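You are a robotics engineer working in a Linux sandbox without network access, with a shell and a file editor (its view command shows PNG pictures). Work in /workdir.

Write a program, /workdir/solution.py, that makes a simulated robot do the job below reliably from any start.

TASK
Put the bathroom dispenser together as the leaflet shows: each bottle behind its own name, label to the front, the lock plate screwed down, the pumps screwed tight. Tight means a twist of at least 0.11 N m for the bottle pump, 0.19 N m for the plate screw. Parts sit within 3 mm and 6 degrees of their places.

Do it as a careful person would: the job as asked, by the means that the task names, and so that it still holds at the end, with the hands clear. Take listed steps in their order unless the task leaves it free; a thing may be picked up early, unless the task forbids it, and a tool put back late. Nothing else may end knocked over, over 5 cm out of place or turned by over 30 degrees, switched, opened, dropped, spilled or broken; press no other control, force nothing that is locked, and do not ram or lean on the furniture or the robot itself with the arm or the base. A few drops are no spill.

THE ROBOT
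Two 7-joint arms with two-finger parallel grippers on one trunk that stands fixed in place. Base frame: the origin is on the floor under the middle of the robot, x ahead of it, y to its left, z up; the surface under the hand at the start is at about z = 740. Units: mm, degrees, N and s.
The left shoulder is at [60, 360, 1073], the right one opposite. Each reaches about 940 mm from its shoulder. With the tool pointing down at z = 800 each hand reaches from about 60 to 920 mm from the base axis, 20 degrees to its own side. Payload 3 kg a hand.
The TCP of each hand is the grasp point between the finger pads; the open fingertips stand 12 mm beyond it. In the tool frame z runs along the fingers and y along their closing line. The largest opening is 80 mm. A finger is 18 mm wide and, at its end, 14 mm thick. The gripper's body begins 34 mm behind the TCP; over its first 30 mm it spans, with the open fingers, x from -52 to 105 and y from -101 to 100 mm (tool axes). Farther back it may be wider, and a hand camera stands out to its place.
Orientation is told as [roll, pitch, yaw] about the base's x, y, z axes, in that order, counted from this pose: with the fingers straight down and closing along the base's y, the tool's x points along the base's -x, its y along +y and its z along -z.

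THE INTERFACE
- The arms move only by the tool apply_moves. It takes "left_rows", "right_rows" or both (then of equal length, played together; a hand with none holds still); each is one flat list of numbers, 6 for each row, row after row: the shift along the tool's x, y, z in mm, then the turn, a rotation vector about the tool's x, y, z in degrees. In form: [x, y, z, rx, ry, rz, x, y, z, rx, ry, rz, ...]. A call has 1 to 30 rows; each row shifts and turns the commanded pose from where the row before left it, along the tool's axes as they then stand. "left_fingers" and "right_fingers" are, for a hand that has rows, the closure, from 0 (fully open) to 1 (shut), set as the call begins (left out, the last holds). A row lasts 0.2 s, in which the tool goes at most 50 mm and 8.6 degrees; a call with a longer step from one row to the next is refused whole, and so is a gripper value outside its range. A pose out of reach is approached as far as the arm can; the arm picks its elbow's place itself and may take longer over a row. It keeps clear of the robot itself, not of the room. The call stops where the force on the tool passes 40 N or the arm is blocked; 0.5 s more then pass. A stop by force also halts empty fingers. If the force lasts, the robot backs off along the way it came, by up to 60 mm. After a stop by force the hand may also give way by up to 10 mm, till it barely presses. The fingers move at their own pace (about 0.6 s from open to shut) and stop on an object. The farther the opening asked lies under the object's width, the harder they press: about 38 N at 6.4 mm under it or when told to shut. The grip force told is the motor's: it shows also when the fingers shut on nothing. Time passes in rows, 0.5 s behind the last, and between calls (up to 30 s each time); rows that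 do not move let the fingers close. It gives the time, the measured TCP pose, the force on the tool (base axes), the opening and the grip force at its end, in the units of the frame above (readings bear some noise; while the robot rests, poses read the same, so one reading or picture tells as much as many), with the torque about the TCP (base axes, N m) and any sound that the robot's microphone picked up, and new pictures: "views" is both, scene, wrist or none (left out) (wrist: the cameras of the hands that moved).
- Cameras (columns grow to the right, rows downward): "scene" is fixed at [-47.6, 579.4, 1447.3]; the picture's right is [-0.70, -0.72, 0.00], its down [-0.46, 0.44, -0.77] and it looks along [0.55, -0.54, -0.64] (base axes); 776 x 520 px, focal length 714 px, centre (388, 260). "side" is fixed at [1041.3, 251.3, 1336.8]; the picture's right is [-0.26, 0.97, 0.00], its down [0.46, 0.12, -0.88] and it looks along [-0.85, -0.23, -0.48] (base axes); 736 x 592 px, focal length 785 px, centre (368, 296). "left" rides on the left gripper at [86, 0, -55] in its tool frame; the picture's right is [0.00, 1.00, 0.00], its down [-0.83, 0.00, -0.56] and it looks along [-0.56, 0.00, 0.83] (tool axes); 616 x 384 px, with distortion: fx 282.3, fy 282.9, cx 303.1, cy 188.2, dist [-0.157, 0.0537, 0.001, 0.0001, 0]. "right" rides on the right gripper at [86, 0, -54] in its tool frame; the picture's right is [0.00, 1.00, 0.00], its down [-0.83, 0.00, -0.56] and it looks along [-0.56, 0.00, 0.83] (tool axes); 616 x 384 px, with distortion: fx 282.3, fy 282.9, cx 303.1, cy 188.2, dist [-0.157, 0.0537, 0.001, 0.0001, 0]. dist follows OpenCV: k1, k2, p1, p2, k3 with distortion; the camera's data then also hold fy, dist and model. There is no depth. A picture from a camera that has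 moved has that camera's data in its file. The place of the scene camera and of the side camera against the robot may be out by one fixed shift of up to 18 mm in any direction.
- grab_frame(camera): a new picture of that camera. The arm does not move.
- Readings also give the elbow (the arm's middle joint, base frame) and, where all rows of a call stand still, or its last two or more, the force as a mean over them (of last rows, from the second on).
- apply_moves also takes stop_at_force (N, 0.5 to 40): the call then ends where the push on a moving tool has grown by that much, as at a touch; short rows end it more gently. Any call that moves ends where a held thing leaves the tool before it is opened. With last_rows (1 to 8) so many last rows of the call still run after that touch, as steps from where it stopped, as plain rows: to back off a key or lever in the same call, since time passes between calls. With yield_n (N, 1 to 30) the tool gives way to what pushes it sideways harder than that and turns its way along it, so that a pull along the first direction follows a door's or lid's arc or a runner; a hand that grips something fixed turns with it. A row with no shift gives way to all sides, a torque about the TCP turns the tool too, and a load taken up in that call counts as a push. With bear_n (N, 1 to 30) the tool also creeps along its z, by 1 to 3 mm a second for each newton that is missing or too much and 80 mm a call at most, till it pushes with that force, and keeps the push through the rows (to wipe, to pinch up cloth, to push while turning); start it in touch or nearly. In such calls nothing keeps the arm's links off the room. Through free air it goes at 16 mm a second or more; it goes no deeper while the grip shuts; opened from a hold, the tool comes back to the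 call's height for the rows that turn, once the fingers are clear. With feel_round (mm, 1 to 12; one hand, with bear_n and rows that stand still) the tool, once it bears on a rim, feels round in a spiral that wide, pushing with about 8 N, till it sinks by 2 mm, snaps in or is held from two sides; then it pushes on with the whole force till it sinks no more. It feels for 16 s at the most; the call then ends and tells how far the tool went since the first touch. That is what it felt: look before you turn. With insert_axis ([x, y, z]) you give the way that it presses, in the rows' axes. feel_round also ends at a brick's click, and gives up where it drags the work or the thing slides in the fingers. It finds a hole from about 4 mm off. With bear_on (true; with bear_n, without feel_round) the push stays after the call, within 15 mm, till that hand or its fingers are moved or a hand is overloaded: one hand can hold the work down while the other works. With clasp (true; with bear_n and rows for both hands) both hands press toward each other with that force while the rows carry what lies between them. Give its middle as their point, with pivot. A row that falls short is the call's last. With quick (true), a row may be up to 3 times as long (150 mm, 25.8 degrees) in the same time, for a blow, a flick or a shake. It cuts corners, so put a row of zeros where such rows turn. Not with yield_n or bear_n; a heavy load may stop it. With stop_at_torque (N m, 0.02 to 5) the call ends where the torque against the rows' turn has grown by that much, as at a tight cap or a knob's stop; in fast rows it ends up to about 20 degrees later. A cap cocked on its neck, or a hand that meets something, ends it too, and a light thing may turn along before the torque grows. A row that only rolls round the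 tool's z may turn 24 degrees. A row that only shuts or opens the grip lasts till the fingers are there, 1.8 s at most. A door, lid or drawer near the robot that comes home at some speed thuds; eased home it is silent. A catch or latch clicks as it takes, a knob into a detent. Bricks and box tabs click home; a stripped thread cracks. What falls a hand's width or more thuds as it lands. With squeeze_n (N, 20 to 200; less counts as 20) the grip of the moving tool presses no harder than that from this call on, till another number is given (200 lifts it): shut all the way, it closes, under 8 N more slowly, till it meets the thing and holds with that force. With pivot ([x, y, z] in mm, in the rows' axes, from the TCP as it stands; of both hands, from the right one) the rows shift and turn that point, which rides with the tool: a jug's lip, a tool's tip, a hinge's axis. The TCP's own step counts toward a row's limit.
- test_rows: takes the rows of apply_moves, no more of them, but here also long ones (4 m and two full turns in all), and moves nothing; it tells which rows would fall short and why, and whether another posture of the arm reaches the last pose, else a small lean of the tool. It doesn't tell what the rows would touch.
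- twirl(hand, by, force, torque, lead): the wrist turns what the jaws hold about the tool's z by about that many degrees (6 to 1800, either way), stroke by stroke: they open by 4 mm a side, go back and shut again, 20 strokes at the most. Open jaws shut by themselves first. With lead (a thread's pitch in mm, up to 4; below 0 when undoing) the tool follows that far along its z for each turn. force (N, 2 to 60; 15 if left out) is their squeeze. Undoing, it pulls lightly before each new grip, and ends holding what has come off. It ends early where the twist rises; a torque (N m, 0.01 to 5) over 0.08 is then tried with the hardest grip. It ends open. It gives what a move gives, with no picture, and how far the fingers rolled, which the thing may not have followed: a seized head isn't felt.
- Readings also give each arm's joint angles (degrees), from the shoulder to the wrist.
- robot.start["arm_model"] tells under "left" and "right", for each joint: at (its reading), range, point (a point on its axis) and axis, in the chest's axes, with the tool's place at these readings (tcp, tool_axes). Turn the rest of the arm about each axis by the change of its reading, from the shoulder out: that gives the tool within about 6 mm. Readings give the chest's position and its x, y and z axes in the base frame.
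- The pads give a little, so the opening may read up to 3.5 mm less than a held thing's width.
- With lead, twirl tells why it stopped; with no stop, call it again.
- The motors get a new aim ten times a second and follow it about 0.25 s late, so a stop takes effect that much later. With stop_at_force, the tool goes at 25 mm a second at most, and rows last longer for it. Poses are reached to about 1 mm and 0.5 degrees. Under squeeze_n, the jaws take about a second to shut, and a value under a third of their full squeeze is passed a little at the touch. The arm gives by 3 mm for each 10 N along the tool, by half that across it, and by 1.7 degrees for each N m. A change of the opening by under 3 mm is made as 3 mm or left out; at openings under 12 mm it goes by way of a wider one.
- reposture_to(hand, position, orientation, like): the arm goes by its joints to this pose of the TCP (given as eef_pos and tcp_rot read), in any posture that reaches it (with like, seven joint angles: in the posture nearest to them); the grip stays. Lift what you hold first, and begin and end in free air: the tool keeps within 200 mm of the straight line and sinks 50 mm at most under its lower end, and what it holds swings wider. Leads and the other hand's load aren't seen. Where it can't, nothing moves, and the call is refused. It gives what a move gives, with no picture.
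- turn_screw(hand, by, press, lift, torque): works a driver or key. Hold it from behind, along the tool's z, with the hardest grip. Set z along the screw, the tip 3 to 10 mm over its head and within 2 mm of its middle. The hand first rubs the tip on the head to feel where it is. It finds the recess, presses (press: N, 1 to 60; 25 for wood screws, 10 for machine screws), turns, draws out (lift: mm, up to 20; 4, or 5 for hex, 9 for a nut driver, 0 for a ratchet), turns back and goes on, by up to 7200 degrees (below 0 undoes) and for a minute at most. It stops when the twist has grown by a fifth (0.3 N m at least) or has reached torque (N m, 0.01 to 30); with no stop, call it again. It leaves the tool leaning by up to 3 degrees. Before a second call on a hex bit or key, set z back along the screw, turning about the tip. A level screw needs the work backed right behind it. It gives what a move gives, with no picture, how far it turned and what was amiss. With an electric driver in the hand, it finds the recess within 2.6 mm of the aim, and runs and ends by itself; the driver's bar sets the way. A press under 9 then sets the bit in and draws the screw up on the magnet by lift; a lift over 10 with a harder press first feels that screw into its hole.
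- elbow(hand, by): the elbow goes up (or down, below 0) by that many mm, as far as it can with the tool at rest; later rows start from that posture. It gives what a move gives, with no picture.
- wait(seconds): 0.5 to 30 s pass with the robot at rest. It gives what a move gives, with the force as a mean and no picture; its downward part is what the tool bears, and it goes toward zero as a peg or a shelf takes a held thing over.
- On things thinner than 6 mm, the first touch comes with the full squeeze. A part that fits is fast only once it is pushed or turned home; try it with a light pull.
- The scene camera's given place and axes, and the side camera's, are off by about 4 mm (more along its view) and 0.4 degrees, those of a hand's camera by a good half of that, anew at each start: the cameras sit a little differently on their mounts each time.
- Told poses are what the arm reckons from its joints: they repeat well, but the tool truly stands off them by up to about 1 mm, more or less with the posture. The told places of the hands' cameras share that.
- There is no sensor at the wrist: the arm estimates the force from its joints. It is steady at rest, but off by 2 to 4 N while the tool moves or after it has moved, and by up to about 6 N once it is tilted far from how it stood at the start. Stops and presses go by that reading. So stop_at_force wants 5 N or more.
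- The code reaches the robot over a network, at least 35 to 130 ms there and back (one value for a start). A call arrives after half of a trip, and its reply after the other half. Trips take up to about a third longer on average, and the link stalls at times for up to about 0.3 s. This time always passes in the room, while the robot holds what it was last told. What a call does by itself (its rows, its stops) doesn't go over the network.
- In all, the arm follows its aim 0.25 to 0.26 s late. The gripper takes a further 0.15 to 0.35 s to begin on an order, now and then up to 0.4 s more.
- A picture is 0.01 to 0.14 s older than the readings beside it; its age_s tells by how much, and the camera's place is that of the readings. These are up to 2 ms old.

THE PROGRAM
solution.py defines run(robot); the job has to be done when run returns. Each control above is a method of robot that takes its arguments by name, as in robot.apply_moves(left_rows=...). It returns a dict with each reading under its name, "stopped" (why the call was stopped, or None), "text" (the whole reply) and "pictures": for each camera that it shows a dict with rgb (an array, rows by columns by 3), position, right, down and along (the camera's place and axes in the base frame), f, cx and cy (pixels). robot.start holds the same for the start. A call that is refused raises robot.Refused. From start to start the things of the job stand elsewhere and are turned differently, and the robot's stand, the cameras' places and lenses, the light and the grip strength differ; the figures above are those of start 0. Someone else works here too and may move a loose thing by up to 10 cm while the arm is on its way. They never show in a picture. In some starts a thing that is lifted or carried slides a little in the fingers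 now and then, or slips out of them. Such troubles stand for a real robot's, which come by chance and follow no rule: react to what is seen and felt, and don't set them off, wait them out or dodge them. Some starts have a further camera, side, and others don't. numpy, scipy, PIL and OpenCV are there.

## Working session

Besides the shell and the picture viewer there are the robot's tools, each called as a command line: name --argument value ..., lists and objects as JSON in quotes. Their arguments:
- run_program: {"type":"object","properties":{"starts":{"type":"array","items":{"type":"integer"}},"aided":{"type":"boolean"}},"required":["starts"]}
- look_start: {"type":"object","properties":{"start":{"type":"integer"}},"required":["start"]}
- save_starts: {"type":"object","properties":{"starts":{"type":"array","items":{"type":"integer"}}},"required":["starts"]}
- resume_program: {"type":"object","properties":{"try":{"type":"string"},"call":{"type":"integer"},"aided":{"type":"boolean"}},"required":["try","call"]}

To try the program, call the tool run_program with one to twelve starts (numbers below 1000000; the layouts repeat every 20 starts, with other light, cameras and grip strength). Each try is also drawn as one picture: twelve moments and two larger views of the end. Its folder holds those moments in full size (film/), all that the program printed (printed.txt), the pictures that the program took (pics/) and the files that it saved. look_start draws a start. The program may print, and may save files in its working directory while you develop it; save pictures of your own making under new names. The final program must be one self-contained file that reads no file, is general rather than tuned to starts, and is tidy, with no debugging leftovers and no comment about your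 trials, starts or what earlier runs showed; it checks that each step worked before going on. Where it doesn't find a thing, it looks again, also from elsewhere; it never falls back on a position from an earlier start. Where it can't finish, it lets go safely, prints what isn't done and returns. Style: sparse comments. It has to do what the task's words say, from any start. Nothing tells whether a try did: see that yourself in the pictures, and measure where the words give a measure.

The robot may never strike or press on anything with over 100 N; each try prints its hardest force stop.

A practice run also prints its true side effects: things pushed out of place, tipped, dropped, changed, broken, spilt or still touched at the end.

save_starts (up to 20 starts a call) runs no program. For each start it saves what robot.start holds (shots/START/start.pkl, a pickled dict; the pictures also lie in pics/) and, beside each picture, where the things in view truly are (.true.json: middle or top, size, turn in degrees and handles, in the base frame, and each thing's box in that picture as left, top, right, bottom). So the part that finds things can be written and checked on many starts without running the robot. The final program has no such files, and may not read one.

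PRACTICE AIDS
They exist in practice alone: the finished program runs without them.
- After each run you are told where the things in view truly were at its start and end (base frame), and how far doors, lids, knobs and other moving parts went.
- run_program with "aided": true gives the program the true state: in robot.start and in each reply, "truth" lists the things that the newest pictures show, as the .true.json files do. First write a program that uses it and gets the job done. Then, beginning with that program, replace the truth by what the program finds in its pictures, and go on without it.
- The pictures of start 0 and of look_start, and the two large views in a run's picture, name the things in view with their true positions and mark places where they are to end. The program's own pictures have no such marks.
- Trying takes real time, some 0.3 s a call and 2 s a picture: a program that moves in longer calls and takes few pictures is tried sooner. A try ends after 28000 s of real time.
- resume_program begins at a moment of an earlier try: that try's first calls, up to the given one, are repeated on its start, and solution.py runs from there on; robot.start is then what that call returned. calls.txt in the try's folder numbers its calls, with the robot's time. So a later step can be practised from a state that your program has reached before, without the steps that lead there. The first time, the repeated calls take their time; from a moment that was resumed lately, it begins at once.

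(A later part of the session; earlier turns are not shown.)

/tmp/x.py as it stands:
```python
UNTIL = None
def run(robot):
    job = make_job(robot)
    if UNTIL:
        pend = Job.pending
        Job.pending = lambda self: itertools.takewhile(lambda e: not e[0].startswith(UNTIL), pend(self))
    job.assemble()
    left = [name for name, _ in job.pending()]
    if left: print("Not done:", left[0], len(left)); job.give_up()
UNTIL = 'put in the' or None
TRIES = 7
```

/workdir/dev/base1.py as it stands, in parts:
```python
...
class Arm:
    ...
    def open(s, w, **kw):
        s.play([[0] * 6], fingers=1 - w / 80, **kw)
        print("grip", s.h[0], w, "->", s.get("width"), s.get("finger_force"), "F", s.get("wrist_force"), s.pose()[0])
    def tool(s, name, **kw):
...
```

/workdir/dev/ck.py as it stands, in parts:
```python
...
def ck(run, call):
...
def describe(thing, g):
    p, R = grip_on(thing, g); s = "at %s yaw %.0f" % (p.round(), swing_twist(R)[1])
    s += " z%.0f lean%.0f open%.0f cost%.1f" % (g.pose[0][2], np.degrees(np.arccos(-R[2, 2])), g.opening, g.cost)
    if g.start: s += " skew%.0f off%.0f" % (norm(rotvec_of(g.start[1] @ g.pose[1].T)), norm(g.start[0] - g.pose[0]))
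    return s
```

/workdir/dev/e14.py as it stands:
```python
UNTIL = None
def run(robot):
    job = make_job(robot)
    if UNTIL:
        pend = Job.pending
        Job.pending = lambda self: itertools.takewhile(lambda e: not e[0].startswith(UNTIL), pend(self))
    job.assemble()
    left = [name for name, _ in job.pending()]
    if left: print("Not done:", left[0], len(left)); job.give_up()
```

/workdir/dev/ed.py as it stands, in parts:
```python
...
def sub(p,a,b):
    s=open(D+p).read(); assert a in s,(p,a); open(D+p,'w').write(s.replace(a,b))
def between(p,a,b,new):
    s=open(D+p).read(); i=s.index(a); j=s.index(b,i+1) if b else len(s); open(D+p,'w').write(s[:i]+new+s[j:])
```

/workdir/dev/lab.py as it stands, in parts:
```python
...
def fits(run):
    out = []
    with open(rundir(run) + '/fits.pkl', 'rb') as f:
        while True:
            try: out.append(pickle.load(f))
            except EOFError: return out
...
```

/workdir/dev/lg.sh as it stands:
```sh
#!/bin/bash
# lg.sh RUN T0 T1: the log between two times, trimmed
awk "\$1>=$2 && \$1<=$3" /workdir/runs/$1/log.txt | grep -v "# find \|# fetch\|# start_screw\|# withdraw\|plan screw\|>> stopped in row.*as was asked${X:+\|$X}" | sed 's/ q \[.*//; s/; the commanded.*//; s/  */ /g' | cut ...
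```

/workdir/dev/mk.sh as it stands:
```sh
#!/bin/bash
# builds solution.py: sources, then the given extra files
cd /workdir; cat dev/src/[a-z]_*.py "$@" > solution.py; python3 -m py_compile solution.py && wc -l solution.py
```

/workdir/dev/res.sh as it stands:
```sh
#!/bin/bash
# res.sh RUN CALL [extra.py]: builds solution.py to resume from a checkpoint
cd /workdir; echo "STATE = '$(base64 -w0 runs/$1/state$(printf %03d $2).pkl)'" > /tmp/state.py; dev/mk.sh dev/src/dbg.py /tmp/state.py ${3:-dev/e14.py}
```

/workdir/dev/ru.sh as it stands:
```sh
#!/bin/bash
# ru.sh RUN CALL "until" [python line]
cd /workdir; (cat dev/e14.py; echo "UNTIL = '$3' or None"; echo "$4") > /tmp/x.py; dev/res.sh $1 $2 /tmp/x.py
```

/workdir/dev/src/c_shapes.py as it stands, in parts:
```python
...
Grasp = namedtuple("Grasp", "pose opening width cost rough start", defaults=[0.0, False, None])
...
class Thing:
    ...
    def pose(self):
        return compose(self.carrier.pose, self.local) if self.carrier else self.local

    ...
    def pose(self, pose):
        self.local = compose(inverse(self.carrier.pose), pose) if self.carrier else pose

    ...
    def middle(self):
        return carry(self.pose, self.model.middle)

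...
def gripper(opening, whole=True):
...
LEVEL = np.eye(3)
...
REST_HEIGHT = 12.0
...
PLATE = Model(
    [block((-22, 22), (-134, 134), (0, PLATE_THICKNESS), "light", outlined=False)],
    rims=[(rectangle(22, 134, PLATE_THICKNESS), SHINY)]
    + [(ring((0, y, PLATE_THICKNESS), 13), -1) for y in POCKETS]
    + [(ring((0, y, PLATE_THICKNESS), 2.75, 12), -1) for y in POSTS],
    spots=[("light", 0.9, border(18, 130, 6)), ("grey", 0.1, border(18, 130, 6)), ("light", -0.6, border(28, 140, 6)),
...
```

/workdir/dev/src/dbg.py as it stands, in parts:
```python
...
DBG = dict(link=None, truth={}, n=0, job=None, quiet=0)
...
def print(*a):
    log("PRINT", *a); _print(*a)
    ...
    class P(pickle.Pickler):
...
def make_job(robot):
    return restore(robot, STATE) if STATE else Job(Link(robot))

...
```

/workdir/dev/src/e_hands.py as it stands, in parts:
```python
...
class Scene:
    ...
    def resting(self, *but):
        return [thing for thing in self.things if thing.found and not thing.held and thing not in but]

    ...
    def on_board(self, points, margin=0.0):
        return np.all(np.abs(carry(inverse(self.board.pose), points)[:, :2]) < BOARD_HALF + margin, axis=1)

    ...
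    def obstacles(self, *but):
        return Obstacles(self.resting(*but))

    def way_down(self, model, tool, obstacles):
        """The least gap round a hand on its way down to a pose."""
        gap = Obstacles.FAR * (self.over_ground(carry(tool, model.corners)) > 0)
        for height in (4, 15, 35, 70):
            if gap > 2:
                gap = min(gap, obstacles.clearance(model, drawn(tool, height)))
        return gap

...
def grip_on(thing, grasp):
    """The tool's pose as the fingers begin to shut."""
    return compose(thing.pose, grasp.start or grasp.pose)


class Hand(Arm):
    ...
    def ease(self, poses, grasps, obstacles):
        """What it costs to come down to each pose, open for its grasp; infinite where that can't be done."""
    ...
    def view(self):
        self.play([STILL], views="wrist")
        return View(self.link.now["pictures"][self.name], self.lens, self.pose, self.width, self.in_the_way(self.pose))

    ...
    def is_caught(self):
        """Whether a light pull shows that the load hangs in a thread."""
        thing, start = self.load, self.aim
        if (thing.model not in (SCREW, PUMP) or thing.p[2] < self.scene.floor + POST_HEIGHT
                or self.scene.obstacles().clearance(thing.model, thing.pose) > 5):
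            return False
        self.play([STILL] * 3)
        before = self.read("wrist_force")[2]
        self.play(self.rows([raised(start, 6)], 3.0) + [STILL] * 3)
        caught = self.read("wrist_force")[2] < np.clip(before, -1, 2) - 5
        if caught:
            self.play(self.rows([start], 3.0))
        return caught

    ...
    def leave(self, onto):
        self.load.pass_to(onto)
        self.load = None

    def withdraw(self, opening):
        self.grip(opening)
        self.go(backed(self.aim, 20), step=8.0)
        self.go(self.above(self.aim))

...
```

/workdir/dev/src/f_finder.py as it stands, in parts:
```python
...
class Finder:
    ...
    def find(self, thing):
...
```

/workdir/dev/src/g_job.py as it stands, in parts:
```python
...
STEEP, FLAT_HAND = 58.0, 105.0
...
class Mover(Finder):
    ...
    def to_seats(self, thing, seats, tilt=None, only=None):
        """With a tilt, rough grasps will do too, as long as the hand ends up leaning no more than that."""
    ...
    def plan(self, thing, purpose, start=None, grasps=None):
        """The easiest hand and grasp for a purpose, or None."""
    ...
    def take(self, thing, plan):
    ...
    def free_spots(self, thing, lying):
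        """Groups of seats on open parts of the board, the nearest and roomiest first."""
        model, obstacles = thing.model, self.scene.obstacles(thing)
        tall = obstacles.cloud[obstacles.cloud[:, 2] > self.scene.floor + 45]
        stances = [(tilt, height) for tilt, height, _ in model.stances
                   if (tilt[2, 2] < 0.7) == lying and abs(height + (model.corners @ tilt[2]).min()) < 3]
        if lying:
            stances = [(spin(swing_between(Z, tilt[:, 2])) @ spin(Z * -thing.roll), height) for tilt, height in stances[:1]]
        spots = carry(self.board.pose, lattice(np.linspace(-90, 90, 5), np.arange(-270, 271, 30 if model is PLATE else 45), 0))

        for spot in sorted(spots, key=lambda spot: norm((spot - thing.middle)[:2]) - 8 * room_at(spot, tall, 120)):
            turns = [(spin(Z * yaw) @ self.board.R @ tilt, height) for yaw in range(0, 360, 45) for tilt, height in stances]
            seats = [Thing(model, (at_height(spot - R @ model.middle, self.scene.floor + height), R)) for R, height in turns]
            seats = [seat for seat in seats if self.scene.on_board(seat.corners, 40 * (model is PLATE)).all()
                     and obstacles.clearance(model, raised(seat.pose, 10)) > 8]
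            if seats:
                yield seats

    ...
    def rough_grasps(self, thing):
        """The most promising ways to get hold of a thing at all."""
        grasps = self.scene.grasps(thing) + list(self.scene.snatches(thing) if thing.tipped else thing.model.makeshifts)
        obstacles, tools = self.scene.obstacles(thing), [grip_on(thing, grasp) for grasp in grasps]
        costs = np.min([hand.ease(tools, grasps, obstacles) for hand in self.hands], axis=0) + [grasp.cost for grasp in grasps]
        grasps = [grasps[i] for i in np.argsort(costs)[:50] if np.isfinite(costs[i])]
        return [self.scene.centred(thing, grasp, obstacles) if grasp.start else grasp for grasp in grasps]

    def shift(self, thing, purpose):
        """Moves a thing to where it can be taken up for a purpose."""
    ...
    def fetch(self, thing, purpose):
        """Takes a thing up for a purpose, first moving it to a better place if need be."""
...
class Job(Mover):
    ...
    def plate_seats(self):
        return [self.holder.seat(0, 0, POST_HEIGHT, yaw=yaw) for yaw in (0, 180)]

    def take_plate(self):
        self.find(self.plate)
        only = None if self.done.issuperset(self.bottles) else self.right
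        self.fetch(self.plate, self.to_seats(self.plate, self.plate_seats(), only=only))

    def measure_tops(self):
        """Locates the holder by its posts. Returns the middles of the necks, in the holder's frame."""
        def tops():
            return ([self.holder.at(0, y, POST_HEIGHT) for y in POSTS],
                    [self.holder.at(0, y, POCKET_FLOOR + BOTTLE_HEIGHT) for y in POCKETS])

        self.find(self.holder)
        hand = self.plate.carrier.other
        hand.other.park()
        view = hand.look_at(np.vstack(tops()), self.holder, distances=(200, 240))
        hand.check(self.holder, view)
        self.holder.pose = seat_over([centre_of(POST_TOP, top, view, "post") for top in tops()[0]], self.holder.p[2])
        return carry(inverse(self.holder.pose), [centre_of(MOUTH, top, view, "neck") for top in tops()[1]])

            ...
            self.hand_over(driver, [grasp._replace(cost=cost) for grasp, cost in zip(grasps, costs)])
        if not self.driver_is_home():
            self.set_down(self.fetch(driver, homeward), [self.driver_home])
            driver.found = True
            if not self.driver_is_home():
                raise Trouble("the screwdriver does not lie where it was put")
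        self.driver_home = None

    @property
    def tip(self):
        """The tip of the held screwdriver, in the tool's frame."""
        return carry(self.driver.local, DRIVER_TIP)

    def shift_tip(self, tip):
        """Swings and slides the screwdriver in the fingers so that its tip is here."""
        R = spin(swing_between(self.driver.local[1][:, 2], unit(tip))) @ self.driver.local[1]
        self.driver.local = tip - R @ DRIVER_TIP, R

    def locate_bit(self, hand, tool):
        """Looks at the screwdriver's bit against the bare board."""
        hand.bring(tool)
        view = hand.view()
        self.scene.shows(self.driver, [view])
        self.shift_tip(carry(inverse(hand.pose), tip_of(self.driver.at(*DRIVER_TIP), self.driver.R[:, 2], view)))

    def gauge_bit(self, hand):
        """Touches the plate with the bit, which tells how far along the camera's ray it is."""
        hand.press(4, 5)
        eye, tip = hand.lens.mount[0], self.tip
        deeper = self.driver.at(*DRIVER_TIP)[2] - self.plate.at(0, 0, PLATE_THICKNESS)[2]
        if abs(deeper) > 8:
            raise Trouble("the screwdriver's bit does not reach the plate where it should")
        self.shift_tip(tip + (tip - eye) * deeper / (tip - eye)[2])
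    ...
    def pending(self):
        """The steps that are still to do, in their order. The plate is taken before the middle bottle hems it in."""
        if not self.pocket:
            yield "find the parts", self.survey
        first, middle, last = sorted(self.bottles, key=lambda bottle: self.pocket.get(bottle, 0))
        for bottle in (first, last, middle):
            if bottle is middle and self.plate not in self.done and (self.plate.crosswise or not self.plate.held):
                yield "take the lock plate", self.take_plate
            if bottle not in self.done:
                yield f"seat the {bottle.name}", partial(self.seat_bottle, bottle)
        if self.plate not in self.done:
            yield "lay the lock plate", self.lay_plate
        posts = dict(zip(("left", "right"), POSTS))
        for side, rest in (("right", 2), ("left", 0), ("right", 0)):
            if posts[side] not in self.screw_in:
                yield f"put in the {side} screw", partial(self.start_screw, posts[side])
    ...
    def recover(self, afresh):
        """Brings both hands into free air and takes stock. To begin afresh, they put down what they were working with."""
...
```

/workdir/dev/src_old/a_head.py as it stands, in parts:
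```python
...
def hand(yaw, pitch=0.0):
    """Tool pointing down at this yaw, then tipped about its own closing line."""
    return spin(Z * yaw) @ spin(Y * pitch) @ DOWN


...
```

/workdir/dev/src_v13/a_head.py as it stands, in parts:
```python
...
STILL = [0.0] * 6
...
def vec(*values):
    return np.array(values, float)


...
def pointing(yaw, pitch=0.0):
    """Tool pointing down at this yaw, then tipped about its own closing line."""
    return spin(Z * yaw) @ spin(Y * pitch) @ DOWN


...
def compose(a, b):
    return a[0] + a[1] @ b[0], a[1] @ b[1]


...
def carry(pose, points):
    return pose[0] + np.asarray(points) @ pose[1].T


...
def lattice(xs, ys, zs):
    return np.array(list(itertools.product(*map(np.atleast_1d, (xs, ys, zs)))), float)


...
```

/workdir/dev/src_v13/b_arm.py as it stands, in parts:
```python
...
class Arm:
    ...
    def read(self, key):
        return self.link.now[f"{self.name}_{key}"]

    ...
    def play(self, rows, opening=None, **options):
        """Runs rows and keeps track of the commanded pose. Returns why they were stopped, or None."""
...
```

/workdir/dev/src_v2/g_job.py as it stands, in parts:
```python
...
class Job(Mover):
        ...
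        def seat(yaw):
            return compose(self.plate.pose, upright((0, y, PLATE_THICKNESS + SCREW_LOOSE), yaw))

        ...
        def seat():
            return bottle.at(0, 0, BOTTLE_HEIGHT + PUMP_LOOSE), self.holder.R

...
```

View /workdir/runs/060_start90/film.png

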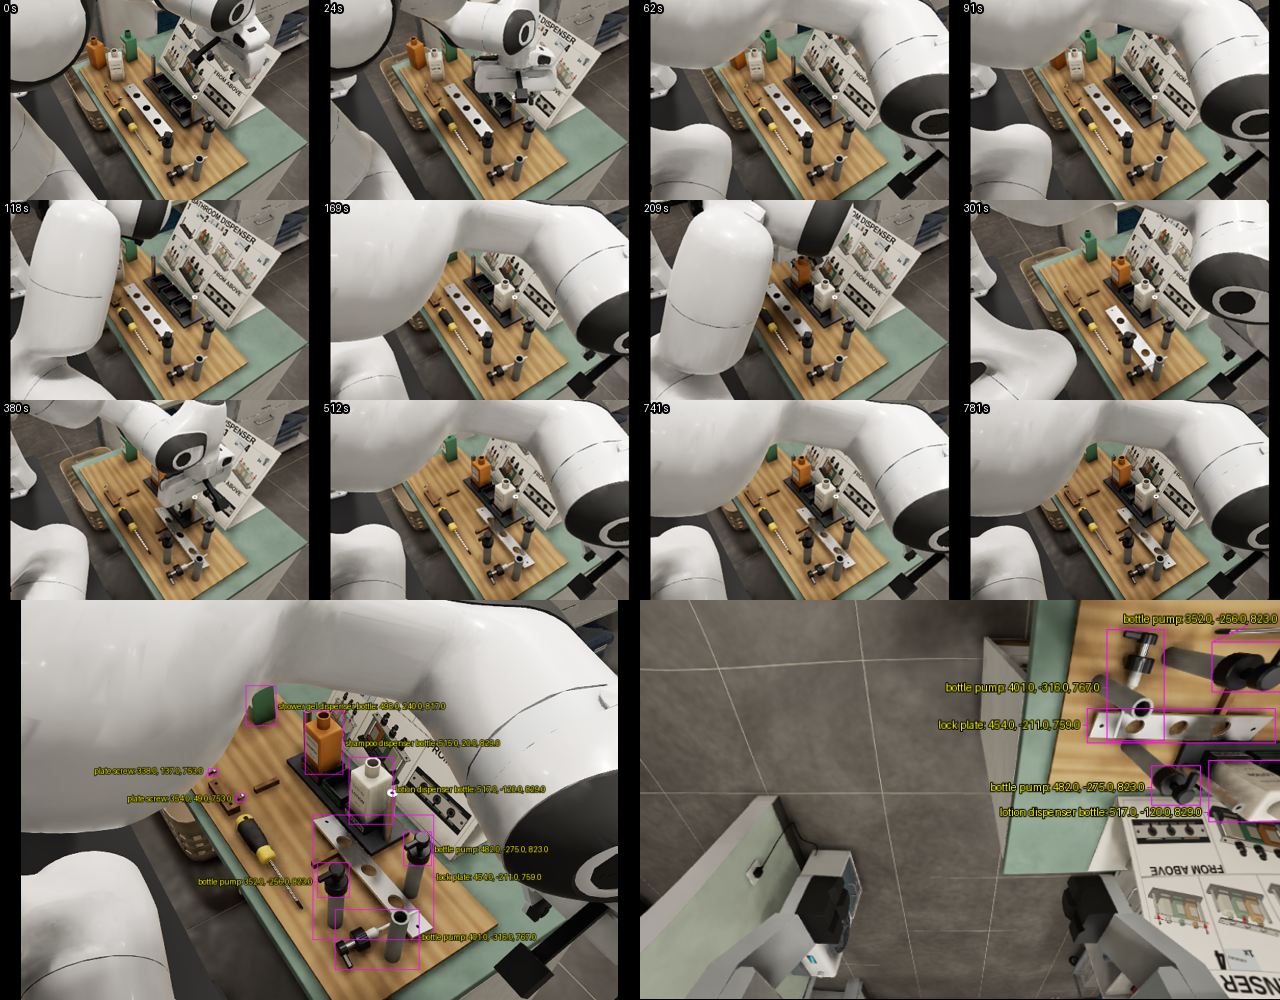

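```bash
cd /workdir; cat > /tmp/t3.py <<'E'
exec(open('/workdir/dev/ck.py').read())
job=ck('056_start90',143); P=job.plate
f=[f for f in fits('060_start90') if 45 in f['views']][-1]; P.pose=f['after']; P.found=True
purpose=job.to_seats(P,job.plate_seats(),only=job.right)
G=job.rough_grasps(P); print(len(G))
ob=job.scene.obstacles(P)
for g in G[:12]: print(describe(P,g), g.pose[0], [h.ease([grip_on(P,g)],[g],ob).round(1) for h in job.hands])
n=0
for stops in itertools.islice(job.free_spots(P,False),14):
    for s in stops:
        on=job.plan(P,purpose,s.pose)
        pl=job.plan(P,job.to_seats(P,[s],STEEP),grasps=G)
        print((s.p-job.board.p).round(), round(s.yaw), on and round(on.cost,1), pl and round(pl.cost,1))
for t in job.scene.resting(): print(t.name,(t.middle-job.board.p).round())
E
python /tmp/t3.py
```

```text
12
at [415. -53. 778.] yaw -90 z8 lean5 open56 cost2.3 [  0. 117.   8.] [array([inf]), array([0.2])]
at [415. -54. 783.] yaw -90 z13 lean5 open56 cost2.3 [  0.  117.   12.7] [array([inf]), array([0.2])]
at [415. -44. 779.] yaw -90 z8 lean5 open56 cost2.5 [  0. 126.   8.] [array([inf]), array([0.2])]
at [415. -45. 784.] yaw -90 z13 lean5 open56 cost2.5 [  0.  126.   12.7] [array([inf]), array([0.2])]
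at [415. -54. 783.] yaw 90 z13 lean5 open56 cost2.3 [  0.  117.   12.7] [array([0.9]), array([inf])]
at [415. -53. 778.] yaw 90 z8 lean5 open56 cost2.3 [  0. 117.   8.] [array([1.]), array([inf])]
at [415. -45. 784.] yaw 90 z13 lean5 open56 cost2.5 [  0.  126.   12.7] [array([0.9]), array([inf])]
at [415. -44. 779.] yaw 90 z8 lean5 open56 cost2.5 [  0. 126.   8.] [array([0.9]), array([inf])]
at [415. -62. 778.] yaw -90 z8 lean5 open56 cost2.2 [  0. 108.   8.] [array([inf]), array([3.5])]
at [415. -63. 782.] yaw -90 z13 lean5 open56 cost2.2 [  0.  108.   12.7] [array([inf]), array([3.5])]
at [415. -63. 782.] yaw 90 z13 lean5 open56 cost2.2 [  0.  108.   12.7] [array([4.2]), array([inf])]
at [415. -62. 778.] yaw 90 z8 lean5 open56 cost2.2 [  0. 108.   8.] [array([4.3]), array([inf])]
[ -1. 240.   0.] 0 None 4.3
[ -1. 240.   0.] -180 None None
stands [-20. -75.  55.]
leaflet [256.   1. 125.]
holder [85. -0. 63.]
lock plate [ -13. -120.   13.]
screwdriver [-100.  -60.   12.]
shampoo bottle [85. 70. 79.]
shower gel bottle [ 70. 289.  67.]
lotion bottle [ 85. -70.  79.]
screw [-75.  99.   4.]
screw [-92. 186.   4.]
pump [  54. -225.   74.]
pump [ -33. -267.   14.]
pump [ -77. -205.   74.]
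```

```bash
cd /workdir; cat > /tmp/e.py <<'E'
exec(open('/workdir/dev/ed.py').read())
between('g_job.py','    def take_plate(self):','    def measure_tops(self):','''    @property
    def plate_can_wait(self):
        """Whether it lies where the middle bottle won't hem it in."""
        laid_out = self.plate.found and not self.plate.held and (self.plate.p - self.holder.p)[1] > 170
        return laid_out and not self.done.issuperset(self.bottles)

    def take_plate(self):
        """While the left hand has a bottle to seat, the right one takes the plate, or else it is laid out for later."""
        plate, seats = self.plate, self.plate_seats()
        self.find(plate)
        purpose = self.to_seats(plate, seats, only=None if self.done.issuperset(self.bottles) else self.right)
        if not (plate.held or self.plate_can_wait or self.plan(plate, purpose)):
            self.shift(plate, self.to_seats(plate, seats))
        if not self.plate_can_wait:
            self.fetch(plate, purpose)

''')
sub('g_job.py','''            if bottle is middle and self.plate not in self.done and (self.plate.crosswise or not self.plate.held):
''','''            if bottle is middle and not (self.plate in self.done or self.plate_can_wait or in_hand):
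''')
sub('g_job.py','''        for bottle in (first, last, middle):
''','''        in_hand = self.plate.held and not self.plate.crosswise
        for bottle in (first, last, middle):
''')
E
python /tmp/e.py; dev/ru.sh 056_start90 143 "put in the" "TRIES = 5"
```

```text
2890 solution.py
```

resume_program --try "056_start90" --call 143 --aided true

```text
start 90: the program ran to its end; ended at 631 s after 167 calls; force stops 0; side effects: none; picture: runs/061_start90/film.png
truly, at the start (base frame, mm): shampoo dispenser bottle middle [366.0, 266.0, 817.0], turned -163.0 degrees; shower gel dispenser bottle middle [498.0, 240.0, 817.0], turned -90.0 degrees; lotion dispenser bottle middle [400.0, 158.0, 817.0], turned -26.0 degrees; lock plate middle [408.0, -50.0, 764.0], turned -90.0 degrees; bottle pump middle [351.0, -255.0, 823.0], turned -90.0 degrees; bottle pump middle [395.0, -316.0, 764.0], turned -94.0 degrees; bottle pump middle [481.0, -275.0, 823.0], turned -90.0 degrees; plate screw middle [338.0, 137.0, 753.0], turned 128.0 degrees; plate screw middle [354.0, 50.0, 753.0], turned 142.0 degrees; dispenser leaflet middle [685.0, -50.0, 873.0], turned -90.0 degrees; dispenser holder middle [513.0, -50.0, 811.0], turned -90.0 degrees; dispenser job board middle [428.0, -50.0, 800.0], turned -90.0 degrees; cross screwdriver middle [328.0, -110.0, 765.0], turned -90.0 degrees
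truly, at the end (base frame, mm): shampoo dispenser bottle middle [515.0, 20.0, 829.0], turned -89.0 degrees; shower gel dispenser bottle middle [498.0, 240.0, 817.0], turned -90.0 degrees; lotion dispenser bottle middle [516.0, -120.0, 829.0], turned -89.0 degrees; lock plate middle [454.0, -207.0, 759.0], turned -89.0 degrees; bottle pump middle [352.0, -255.0, 823.0], turned -90.0 degrees; bottle pump middle [399.0, -315.0, 767.0], turned -109.0 degrees; bottle pump middle [482.0, -275.0, 823.0], turned -90.0 degrees; plate screw middle [338.0, 137.0, 753.0], turned 128.0 degrees; plate screw middle [354.0, 49.0, 753.0], turned 142.0 degrees
Could not take the lock plate: no hand can get at the lock plate.
Could not take the lock plate: no hand can get at the lock plate.
Could not take the lock plate: no hand can get at the lock plate.
Could not take the lock plate: no hand can get at the lock plate.
Could not take the lock plate: no hand can get at the lock plate.
Not done: take the lock plate 3
```

```bash
cd /workdir; cat > /tmp/t3.py <<'E'
exec(open('/workdir/dev/ck.py').read())
job=ck('056_start90',143); P=job.plate
f=[f for f in fits('060_start90') if 45 in f['views']][-1]; P.pose=f['after']; P.found=True
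purpose=job.to_seats(P,job.plate_seats())
G=job.rough_grasps(P); print(len(G))
ob=job.scene.obstacles(P)
for stops in itertools.islice(job.free_spots(P,False),14):
    for s in stops:
        on=job.plan(P,purpose,s.pose)
        pl=job.plan(P,job.to_seats(P,[s],STEEP),grasps=G)
        print((s.p-job.board.p).round(), round(s.yaw), on and round(on.cost,1), pl and round(pl.cost,1))
        g=PLATE.grasps
        print([h.ease([compose(s.pose,k.pose) for k in g],g,ob).round(1) for h in job.hands],[[round(purpose(h,k),1) for k in g] for h in job.hands])
        print([round(job.scene.way_down(gripper(k.opening),compose(s.pose,k.pose),ob),1) for k in g])
E
python /tmp/t3.py; sed -n 296,308p dev/src/e_hands.py
```

```text
12
[ -1. 240.   0.] 0 None 4.3
[array([inf, inf, inf, inf]), array([inf, inf, inf, inf])] [[np.float64(0.0), np.float64(0.0), np.float64(0.0), np.float64(0.0)], [np.float64(0.2), np.float64(0.2), np.float64(0.2), np.float64(0.2)]]
[np.float64(0.0), np.float64(0.0), np.float64(-1.6), np.float64(-1.6)]
[ -1. 240.   0.] -180 None None
[array([inf, inf, inf, inf]), array([inf, inf, inf, inf])] [[np.float64(0.0), np.float64(0.0), np.float64(0.0), np.float64(0.0)], [np.float64(0.2), np.float64(0.2), np.float64(0.2), np.float64(0.2)]]
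[np.float64(0.0), np.float64(0.0), np.float64(-1.6), np.float64(-1.6)]
            with suppress(Trouble):
                self.unwind(*pose)

    def ease(self, poses, grasps, obstacles):
        """What it costs to come down to each pose, open for its grasp; infinite where that can't be done."""
        costs, fair = np.full(len(poses), np.inf), {}
        for i, ((p, R), grasp) in enumerate(zip(poses, grasps)):
            across, wrist = -self.side * p[1], p - WRIST_BACK * R[:, 2]
            from_own = min(norm((point - self.shoulder)[:2]) for point in (p, wrist))
            missed = sum(norm(p - miss[0]) < 20 and norm(R - miss[1]) < 0.6 for miss in self.misses)
            if (across < ACROSS + 110 * (not self.other.load) and self.from_other((p, R)) > 235
                    and from_own > 265 and R[2, 2] < 0.3 and R[2, 0] > -0.9 and missed < 2):
                gap = self.scene.way_down(gripper(grasp.opening), (p, R), obstacles)
```

```bash
cd /workdir; cat > /tmp/e.py <<'E'
exec(open('/workdir/dev/ed.py').read())
sub('g_job.py','''        spots = carry(self.board.pose, lattice(np.linspace(-90, 90, 5), np.arange(-270, 271, 30 if model is PLATE else 45), 0))

''','''        pitch, overhang = 45, 0
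        if model is PLATE:
            stances, pitch, overhang = [(LEVEL, REST_HEIGHT)], 30, 40
        spots = carry(self.board.pose, lattice(range(-90, 91, pitch), range(-270, 271, pitch), 0))
''')
sub('g_job.py','''on_board(seat.corners, 40 * (model is PLATE))''','''on_board(seat.corners, overhang)''')
E
python /tmp/e.py;  cat > /tmp/t3.py <<'E'
exec(open('/workdir/dev/ck.py').read())
job=ck('056_start90',143); P=job.plate
f=[f for f in fits('060_start90') if 45 in f['views']][-1]; P.pose=f['after']; P.found=True
purpose=job.to_seats(P,job.plate_seats())
G=job.rough_grasps(P); print(len(G))
ob=job.scene.obstacles(P)
for stops in itertools.islice(job.free_spots(P,False),14):
    for s in stops:
        on=job.plan(P,purpose,s.pose)
        pl=job.plan(P,job.to_seats(P,[s],STEEP),grasps=G)
        if s.yaw>-90 and s.yaw<91: print((s.p-job.board.p).round(), round(s.yaw), on and (on.hand.name,round(on.cost,1)), pl and (pl.hand.name, round(pl.cost,1)))
E
python /tmp/t3.py
```

```text
12
[-30.  -0.  12.] 0 ('left', np.float64(1.4)) ('left', np.float64(6.0))
[-30. -30.  12.] 0 None None
[-61. 210.  12.] 45 ('right', np.float64(3.0)) ('right', np.float64(4.2))
[-31. 180.  12.] 0 ('right', np.float64(1.1)) None
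[-31. 150.  12.] 0 ('right', np.float64(2.2)) None
[-30.  30.  12.] 0 None ('left', np.float64(3.8))
[-30.  60.  12.] 0 None ('left', np.float64(3.7))
[-31. 120.  12.] 0 ('right', np.float64(2.9)) ('right', np.float64(6.4))
[-30.  90.  12.] 0 None ('left', np.float64(3.8))
[-61. 240.  12.] 45 ('right', np.float64(2.0)) ('right', np.float64(5.8))
[ 0.  0. 12.] 0 ('left', np.float64(3.4)) None
[ -1. 180.  12.] 0 ('right', np.float64(0.5)) None
[  0. -90.  12.] 0 None ('left', np.float64(9.7))
[-31. 210.  12.] 0 ('right', np.float64(1.0)) None
[-31. 210.  12.] 90 ('right', np.float64(0.6)) ('right', np.float64(3.9))
[-31. 210.  12.] -90 ('right', np.float64(0.6)) None
```

```bash
cd /workdir; dev/ru.sh 056_start90 143 "put in the" "TRIES = 5"
```

```text
2892 solution.py
```

resume_program --try "056_start90" --call 143 --aided true

```text
start 90: the program ran to its end; ended at 694 s after 156 calls; force stops 0; side effects: bathset plate on the floor; picture: runs/062_start90/film.png
truly, at the start (base frame, mm): shampoo dispenser bottle middle [366.0, 266.0, 817.0], turned -163.0 degrees; shower gel dispenser bottle middle [498.0, 240.0, 817.0], turned -90.0 degrees; lotion dispenser bottle middle [400.0, 158.0, 817.0], turned -26.0 degrees; lock plate middle [408.0, -50.0, 764.0], turned -90.0 degrees; bottle pump middle [351.0, -255.0, 823.0], turned -90.0 degrees; bottle pump middle [395.0, -316.0, 764.0], turned -94.0 degrees; bottle pump middle [481.0, -275.0, 823.0], turned -90.0 degrees; plate screw middle [338.0, 137.0, 753.0], turned 128.0 degrees; plate screw middle [354.0, 50.0, 753.0], turned 142.0 degrees; dispenser leaflet middle [685.0, -50.0, 873.0], turned -90.0 degrees; dispenser holder middle [513.0, -50.0, 811.0], turned -90.0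 degrees; dispenser job board middle [428.0, -50.0, 800.0], turned -90.0 degrees; cross screwdriver middle [328.0, -110.0, 765.0], turned -90.0 degrees
truly, at the end (base frame, mm): shampoo dispenser bottle middle [513.0, 20.0, 829.0], turned -90.0 degrees; shower gel dispenser bottle middle [498.0, 240.0, 817.0], turned -90.0 degrees; lotion dispenser bottle middle [513.0, -120.0, 829.0], turned -89.0 degrees; lock plate middle [178.0, 254.0, 32.0], turned 28.0 degrees; bottle pump middle [351.0, -255.0, 823.0], turned -90.0 degrees; bottle pump middle [395.0, -316.0, 764.0], turned -94.0 degrees; bottle pump middle [481.0, -275.0, 823.0], turned -90.0 degrees; plate screw middle [338.0, 137.0, 753.0], turned 128.0 degrees; plate screw middle [354.0, 50.0, 753.0], turned 142.0 degrees
Could not take the lock plate: the right arm was stopped: stopped in row 13 (right hand): the held thing left the tool; the commanded pose is now the measured one.
Could not take the lock plate: the right arm was stopped: stopped in row 12 (right hand): the held thing left the tool; the commanded pose is now the measured one.
Could not take the lock plate: the lock plate was not found.
Could not take the lock plate: no hand can get at the lock plate.
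Could not take the lock plate: no hand can get at the lock plate.
Not done: take the lock plate 3
```

```bash
cd /workdir; W=190 X="settle" dev/lg.sh 062_start90 0 460 | grep -v "pump\|holder" | head -60; grep -a "apply_moves\|rows" runs/062_start90/calls.txt | sed -n 1,3p | cut -c1-200
```

```text
 249 view 42 right [ 447.5 -221.4 963.3] [0.3, 18.0, -0.2]
 255 view 43 right [ 495.7 -221.2 949.3] [0.0, -14.0, 180.0]
 258 view 44 right [ 471.6 -316.9 989. ] [0.3, -14.2, 119.7]
 258 # spot lock plate call 149
 258 fit lock plate m0.46 v42,43,44 [ 415.5 -169. 761.8] yaw 0.2 tilt 0.0 d [-1. -1.7 0. ] 0.2 | err 0.5 1.0 1.3 tyaw 0 tilt 5
 258 fit lock plate m1.00 v42,43,44 [ 415.3 -169.2 761.1] yaw 0.4 tilt 4.7 d [-1.2 -1.9 -0.7] 4.7 | err 0.3 0.6 0.6 tyaw 0 tilt 5
 270 view 45 right [ 451.3 -175. 970.8] [-0.1, 0.0, 179.9]
 270 fit lock plate m1.00 v45 [ 415.3 -169.3 761.1] yaw 0.3 tilt 4.7 d [ 0. -0. 0.] 0.0 | err 0.3 0.5 0.6 tyaw 0 tilt 5
 270 plan lock plate None 0.0s
 270 # shift lock plate call 151
 270 # pick lock plate call 151
 281 view 46 right [415.3 -54.1 930.5] [0.6, -4.7, 90.0]
 281 fit lock plate m1.00 v46 [ 415.6 -169.5 761.1] yaw 0.4 tilt 4.7 d [ 0.3 -0.2 0. ] 0.1 | err 0.6 0.3 0.6 tyaw 0 tilt 5
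 284 view 47 right [415.2 -53.9 801.2] [0.5, -4.7, 90.5]
 284 fit lock plate m1.00 v47 [ 415.8 -169.6 761.1] yaw 0.4 tilt 4.7 d [ 0.1 -0.1 0. ] 0.0 | err 0.8 0.2 0.6 tyaw 0 tilt 5
 286 sink -> False r [415.2 -54.6 783.8] [0.5, -4.7, 90.5] F [0.5, 2.0, 1.4] Tz 0.22 w 55.7
 288 shut w 43.7
 288 close_on -> None r [415.1 -54.6 783.9] [0.5, -4.7, 90.5] F [0.5, 1.9, 1.4] Tz 0.23 w 43.7
 288 is_caught -> False r [415.1 -54.6 783.9] [0.5, -4.7, 90.5] F [0.5, 1.9, 1.4] Tz 0.23 w 43.7
 289 # set_down right call 160
 292 >> stopped in row 13 (right hand): the held thing left the tool
 292 PRINT Could not take the lock plate: the right arm was stopped: stopped in row 13 (right hand): the held thing left the tool
 305 @ unwind right [-23. 4. 83. 131. -5. 47. -87.] -> [-28. -30. -0. 146. 0. 64. -28.] [ 400. -540. 1090.]
 312 view 48 right [450.4 -54.2 930.9] [-0.1, -13.7, 0.4]
 312 ===== take the lock plate call 175
 312 # take_plate call 175
 315 view 49 right [458.8 27.4 963.7] [0.2, 17.9, 0.1]
 321 @ elbow right [-55. 46. 92. 130. -39. 58. -60.] 1294.0 -> [-57. 10. 89. 132. 5. 47. -91.] 1383.1
 321 view 50 right [482.3 -67.5 988.8] [0.1, -14.0, 119.9]
 325 view 51 right [495.3 68.6 950.1] [0.2, -13.9, -149.9]
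 325 # spot lock plate call 182
 325 fit lock plate m0.17 v49,50,51 [513. -51.3 871.8] yaw 0.7 tilt 0.0 d [-0.2 -1.6 -0. ] 0.5 | err 145.0 -73.3 106.3 tyaw 46 tilt 2
 325 fit lock plate m0.70 v49,50,51 [368. 21.5 761.8] yaw 46.4 tilt 0.0 d [ 1.1 -1. 0. ] 1.6 | err -0.0 -0.5 -3.7 tyaw 46 tilt 2
 325 fit lock plate m0.99 v49,50,51 [368.3 21.2 765.1] yaw 46.4 tilt 2.5 d [ 1.4 -1.2 3.3] 3.0 | err 0.4 -0.8 -0.4 tyaw 46 tilt 2
 336 view 52 right [386.9 18.3 929.8] [0.0, 0.1, 179.5]
 336 fit lock plate m1.00 v52 [368.2 21.6 765.1] yaw 46.4 tilt 2.5 d [-0.1 0.4 0. ] 0.0 | err 0.3 -0.3 -0.4 tyaw 46 tilt 2
 336 plan lock plate None 0.0s
 336 # shift lock plate call 184
 336 # pick lock plate call 184
 353 view 53 right [284.4 103.9 932.8] [2.1, -1.5, 136.1]
 355 view 54 right [283.9 102.8 798.2] [2.1, -1.5, 136.1]
 358 sink -> False r [284.3 102.5 779.6] [2.2, -1.2, 136.4] F [0.3, 1.7, 1.9] Tz 0.34 w 55.9
 360 shut w 43.7
 360 close_on -> None r [284.3 102.6 779.7] [2.2, -1.3, 136.4] F [0.4, 1.7, 1.9] Tz 0.37 w 43.7
 360 is_caught -> False r [284.3 102.6 779.7] [2.2, -1.3, 136.4] F [0.4, 1.7, 1.9] Tz 0.37 w 43.7
 361 # set_down right call 194
 364 >> stopped in row 12 (right hand): the held thing left the tool
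 364 PRINT Could not take the lock plate: the right arm was stopped: stopped in row 12 (right hand): the held thing left the tool
 365 >> heard: thud, thud
 377 @ unwind right [ -1. 24. 73. 120. -29. 56. -94.] -> [-28. -30. -0. 145. 0. 64. -28.] [ 399. -540. 1090.]
 384 view 55 right [453.9 -54.7 930.8] [0.0, -14.0, -0.1]
 384 ===== take the lock plate call 210
 384 # take_plate call 210
 391 view 56 left [398.4 130. 964.6] [0.2, 18.1, -89.9]
 395 view 57 left [465.9 120.9 950.7] [0.0, -14.2, 150.4]
 398 view 58 left [466.9 200.9 950.6] [0.3, -13.8, -150.0]
 398 # spot lock plate call 217
 398 fit lock plate m0.06 v56,57,58 [190.3 201.2 761.8] yaw 19.5 tilt 0.0 d [ 5. -5.9 0. ] 4.5 | err 12.3 -52.8 732.3 tyaw 118 tilt 14
 398 fit lock plate m0.09 v56,57,58 [200.5 262.7 749.8] yaw 37.8 tilt 0.0 d [-2. 1.3 0. ] 1.8 | err 22.5 8.7 720.3 tyaw 118 tilt 14
 398 fit lock plate m0.12 v56,57,58 [206.3 276. 749.8] yaw 41.8 tilt 0.0 d [-1.9 0.3 0. ] 0.2 | err 28.3 22.0 720.3 tyaw 118 tilt 14
1 2.2 s apply_moves
2 4.4 s apply_moves
3 7.3 s apply_moves
```

View /workdir/runs/062_start90/film.png

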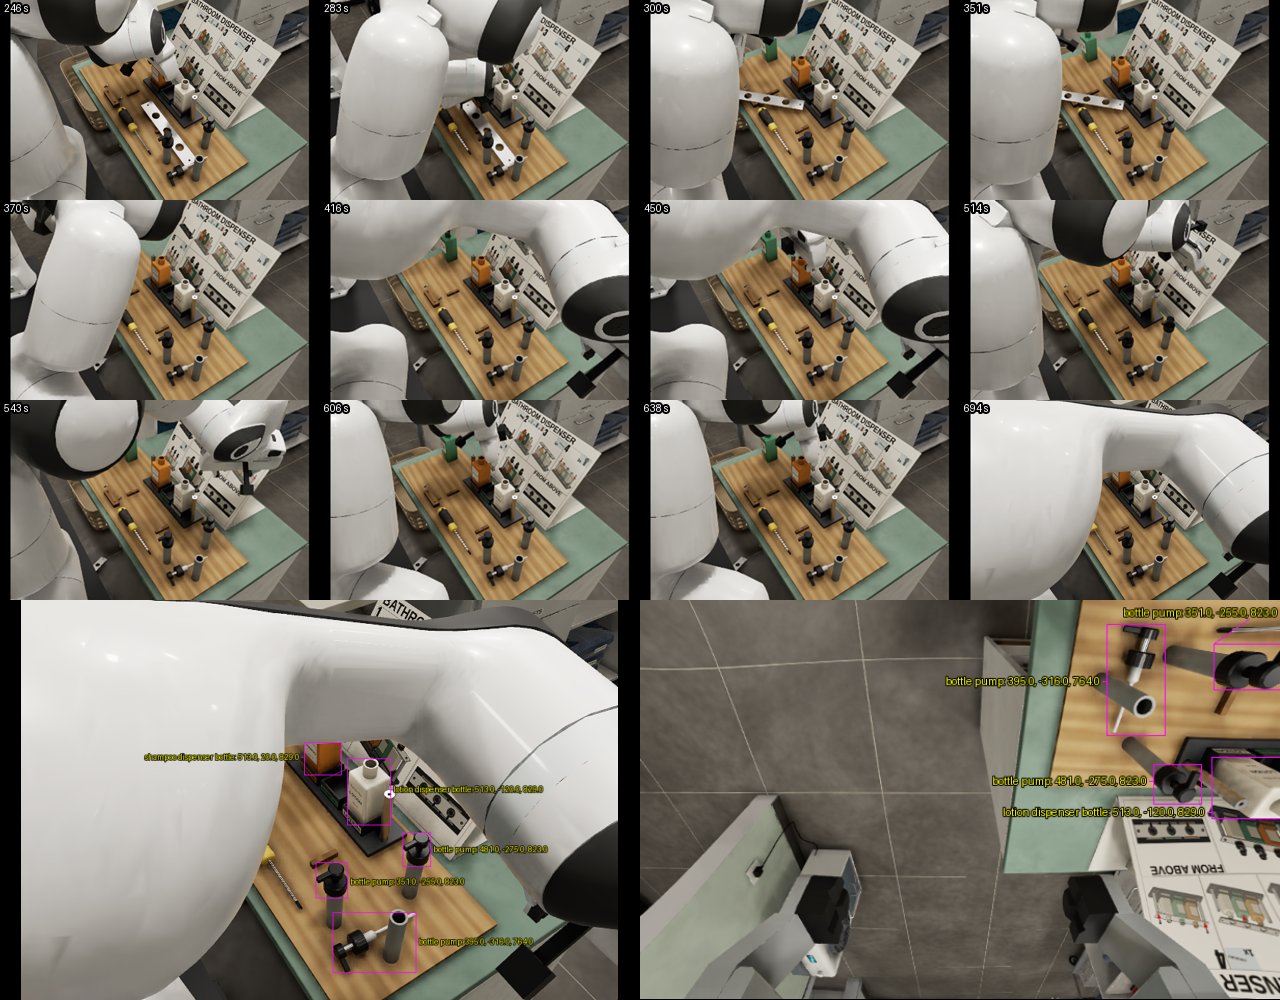

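```bash
cd /workdir; cat dev/src/dbg.py | sed -n 1,184p | grep -n "def \|truth" | head -40; sed -n 1,230p dev/src/b_arm.py | grep -n "def " 
```

```text
6:DBG = dict(link=None, truth={}, n=0, job=None, quiet=0)
7:def log(*a):
9:def print(*a):
12:def _logged(self, control, **a):
17:    if r.get("pictures") and r.get("truth"): DBG["truth"] = r["truth"]
21:def vs_truth(t):
24:    T = [q for q in DBG["truth"] if key in q["name"]]
29:def tilt_of(t): return np.degrees(np.arccos(np.clip(t.R[2, 2], -1, 1)))
31:def fit(thing, views, *a, **k):
36:    log("  fit %-10s m%.2f v%s" % (thing.name[:10], m, ",".join(str(getattr(v, "n", "?")) for v in views)), thing.p, "yaw %.1f tilt %.1f" % (heading(thing.R[:, 2]) if thing.lies else thing.yaw, tilt_of(thing)), "d", thing.p - p0, "%.1f" % norm(rotvec_of(thing.R @ R0.T)), "HELD" if thing.held else "", vs_truth(thing))
38:        others=[(o.name, o.pose) for o in DBG["job"].scene.resting(thing)], truth=DBG["truth"]), f)
41:def fit_area(thing, views, others):
43:    if m > 0.3 or thing.found: log("  area %-10s m%.2f v%s" % (thing.name[:10], m, ",".join(str(v.n) for v in views)), thing.p, "yaw %.0f tilt %.0f" % (heading(thing.R[:, 2]), tilt_of(thing)), vs_truth(thing))
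45:        others=[(o.name, o.pose) for o in others], truth=DBG["truth"]), f)
48:def _v(self):
51:    pickle.dump(dict(pic=pic, arm=self.name, tool=self.pose, width=self.width, mount=self.lens.mount, wood=self.lens.wood, error=self.lens.error, truth=self.link.now.get("truth"), other=(self.other.pose, self.other.width),
56:def st(arm, tag=""):
58:def traced(cls, *names, state=False):
60:        def wrap_(f, name=name):
61:            def g(self, *a, **k):
69:def _i(self, link):
73:def _f(self, b, views):
74:    r = _faces(self, b, views); log("  faces", b.name, "yaw %.0f" % b.yaw, {k: round(v, 2) for k, v in r.items()}, vs_truth(b)); return r
82:def describe(thing, g):
88:def _p(self, thing, *a, **k):
95:def _shared():
98:def checkpoint(job, name):
102:        def persistent_id(self, o): return ids.get(id(o))
104:def restore(robot, blob):
107:        def persistent_load(self, k): return d[k]
115:def _pe(self):
118:def _tb(f):
119:    def g(*a, **k):
127:def _gr(self, opening, squeeze=None):
133:def after(cls, name, fn):
135:    def g(self, *a, **k):
138:after(Job, "feel_head", lambda j, r, h, s, y: log("proud %.1f" % r, vs_truth(s)))
140:after(Finder, "read_nozzle", lambda j, r, p: log("@ lag %.1f" % r, vs_truth(p)))
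141:after(Job, "stroke", lambda j, r, h, idle: log("@ drive", h.name[0], r, "idle %.2f" % idle, vs_truth(min(j.screws, key=lambda s: norm(s.p - h.pose[0])))))
144:def _r(self):
12:    def __init__(self, model, chest):
20:    def forward(self, q):
30:    def solve(self, p, R, seed, steps=30):
48:    def __init__(self, link, name):
56:    def read(self, key):
60:    def pose(self):
65:    def width(self):
68:    def bearing(self, p, R):
71:    def wrist_angle(self, p, R, near=WRIST_MID):
75:    def yaw_for(self, p, wrist):
78:    def seed(self, p, R):
81:    def postures(self, poses):
85:    def room(self, poses):
89:    def path(self, start, goal, wrist, step, turn):
105:    def way(self, goals, step, turn):
113:    def rows(self, goals, step=45.0, turn=8.4):
117:    def play(self, rows, opening=None, **options):
140:    def go(self, *goals, step=45.0, turn=8.4, rest=0, **options):
150:    def shift(self, by, **options):
153:    def settle(self, pose, local=(0, 0, 0), tolerance=0.45):
161:    def sink(self, pose, force=10.0, step=5.0):
166:    def grip(self, opening, squeeze=None):
170:    def roll(self, angle, step=23.0, **options):
174:    def press(self, force, rows=3):
179:    def nudge(self, pivot=Z, **options):
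184:    def idle_torque(self, pivot=Z):
189:    def wound(self):
193:    def hoist(self, height):
202:    def raise_elbow(self):
211:    def unwind(self, p, R):
222:    def __init__(self, robot):
225:    def call(self, control, **arguments):
```

```bash
cd /workdir; cat > /tmp/x2.py <<'E'
def run(robot):
    job = make_job(robot)
    P, hand = job.plate, job.left
    job.find(P)
    for y, z in ((0, 12.7), (40, 12.7), (-40, 10), (70, 12.7), (-70, 8), (90, 12.7), (-90, 8), (-90, 3)):
        gs = [Grasp((vec(0, y, z), pointing(yaw)), 56, 44, 0, True) for yaw in (90, -90)]
        plan = job.plan(P, anything, grasps=gs)
        if not plan: print("no plan", y, z); continue
        try:
            pose = P.pose
            hand = job.take(P, plan)
            t0 = hand.read("torque"); 
            hand.shift(Z * 30); hand.play([STILL] * 10); hand.shift(Y * 20); hand.shift(-Y * 20); hand.view()
            T = [q for q in DBG["truth"] if "plate" in q["name"] and "lock" in q["name"]]
            print("grasp", y, z, hand.name, "w", hand.width, "f", hand.read("finger_force"), "F", hand.read("wrist_force"), "T", hand.read("torque"), "est z %.1f" % P.middle[2], [(q["middle"], q["size"]) for q in T])
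            hand.shift(-Z * 43, step=5.0); hand.leave(None); P.pose = pose; hand.withdraw(56)
            job.find(P)
        except Trouble as e:
            print("trouble", y, z, e); job.recover(False); job.find(P)
E
grep -a "=====" runs/056_start91/log.txt | head -3; dev/res.sh 056_start91 $(grep -a "=====" runs/056_start91/log.txt | sed -n 2p | awk '{print $NF}') /tmp/x2.py
```

```text
 ===== find the parts call None
  86 ===== seat the lotion bottle call 38
 150 ===== seat the shampoo bottle call 76
2900 solution.py
```

resume_program --try "056_start91" --call 38 --aided true

```text
start 91: the program crashed; ended at 112 s after 17 calls; force stops 0; side effects: bathset plate is still touched; picture: runs/063_start91/film.png
truly, at the start (base frame, mm): shampoo dispenser bottle middle [407.0, 184.0, 817.0], turned 37.0 degrees; shower gel dispenser bottle middle [568.0, 206.0, 817.0], turned -124.0 degrees; lotion dispenser bottle middle [468.0, 105.0, 817.0], turned -90.0 degrees; lock plate middle [458.0, -100.0, 764.0], turned -90.0 degrees; bottle pump middle [401.0, -305.0, 823.0], turned -90.0 degrees; bottle pump middle [463.0, -365.0, 764.0], turned 90.0 degrees; bottle pump middle [531.0, -325.0, 823.0], turned -90.0 degrees; plate screw middle [378.0, 45.0, 762.0], turned -90.0 degrees; plate screw middle [378.0, -15.0, 762.0], turned -90.0 degrees; cross screwdriver middle [378.0, -160.0, 765.0], turned -90.0 degrees; dispenser leaflet middle [739.0, -108.0, 873.0], turned -90.0 degrees; dispenser holder middle [563.0, -100.0, 811.0], turned -90.0 degrees; dispenser job board middle [478.0, -100.0, 800.0], turned -90.0 degrees
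truly, at the end (base frame, mm): shampoo dispenser bottle middle [407.0, 184.0, 817.0], turned 37.0 degrees; shower gel dispenser bottle middle [568.0, 206.0, 817.0], turned -124.0 degrees; lotion dispenser bottle middle [468.0, 105.0, 817.0], turned -90.0 degrees; lock plate middle [457.0, -100.0, 808.0], turned -90.0 degrees; bottle pump middle [401.0, -305.0, 823.0], turned -90.0 degrees; bottle pump middle [463.0, -365.0, 764.0], turned 90.0 degrees; bottle pump middle [531.0, -325.0, 823.0], turned -90.0 degrees; plate screw middle [378.0, 45.0, 762.0], turned -90.0 degrees; plate screw middle [378.0, -15.0, 762.0], turned -90.0 degrees; dispenser job board middle [478.0, -100.0, 800.0], turned -90.0 degrees; cross screwdriver middle [378.0, -160.0, 765.0], turned -90.0 degrees; dispenser holder middle [563.0, -100.0, 811.0], turned -90.0 degrees; dispenser leaflet middle [739.0, -108.0, 873.0], turned -90.0 degrees
Traceback (most recent call last):
  File "solution.py", line 2896, in run
    print("grasp", y, z, hand.name, "w", hand.width, "f", hand.read("finger_force"), "F", hand.read("wrist_force"), "T", hand.read("torque"), "est z %.1f" % P.middle[2], [(q["middle"], q["size"]) for q in T])
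                                                                                                                                                                            ~^^^^^^^^^^
KeyError: 'middle'
```

```bash
cd /workdir; sed -n 21,28p dev/src/dbg.py; sed -i 's/\[(q\["middle"\], q\["size"\]) for q in T\]/vs_truth(P)/' /tmp/x2.py; dev/res.sh 056_start91 38 /tmp/x2.py
```

```text
def vs_truth(t):
    key = TNAME.get(t.name, t.name.split()[0])
    c = t.middle if t.name != "board" else t.p
    T = [q for q in DBG["truth"] if key in q["name"]]
    if not T: return ""
    q = min(T, key=lambda q: norm(vec(*q["centre"]) - c)); e = c - q["centre"]
    if t.name == "board": e[2] = 0
    return "| err %5.1f %5.1f %5.1f tyaw %d tilt %d" % (*e, wrap(q["yaw"] + 90), q["tilt"])
2900 solution.py
```

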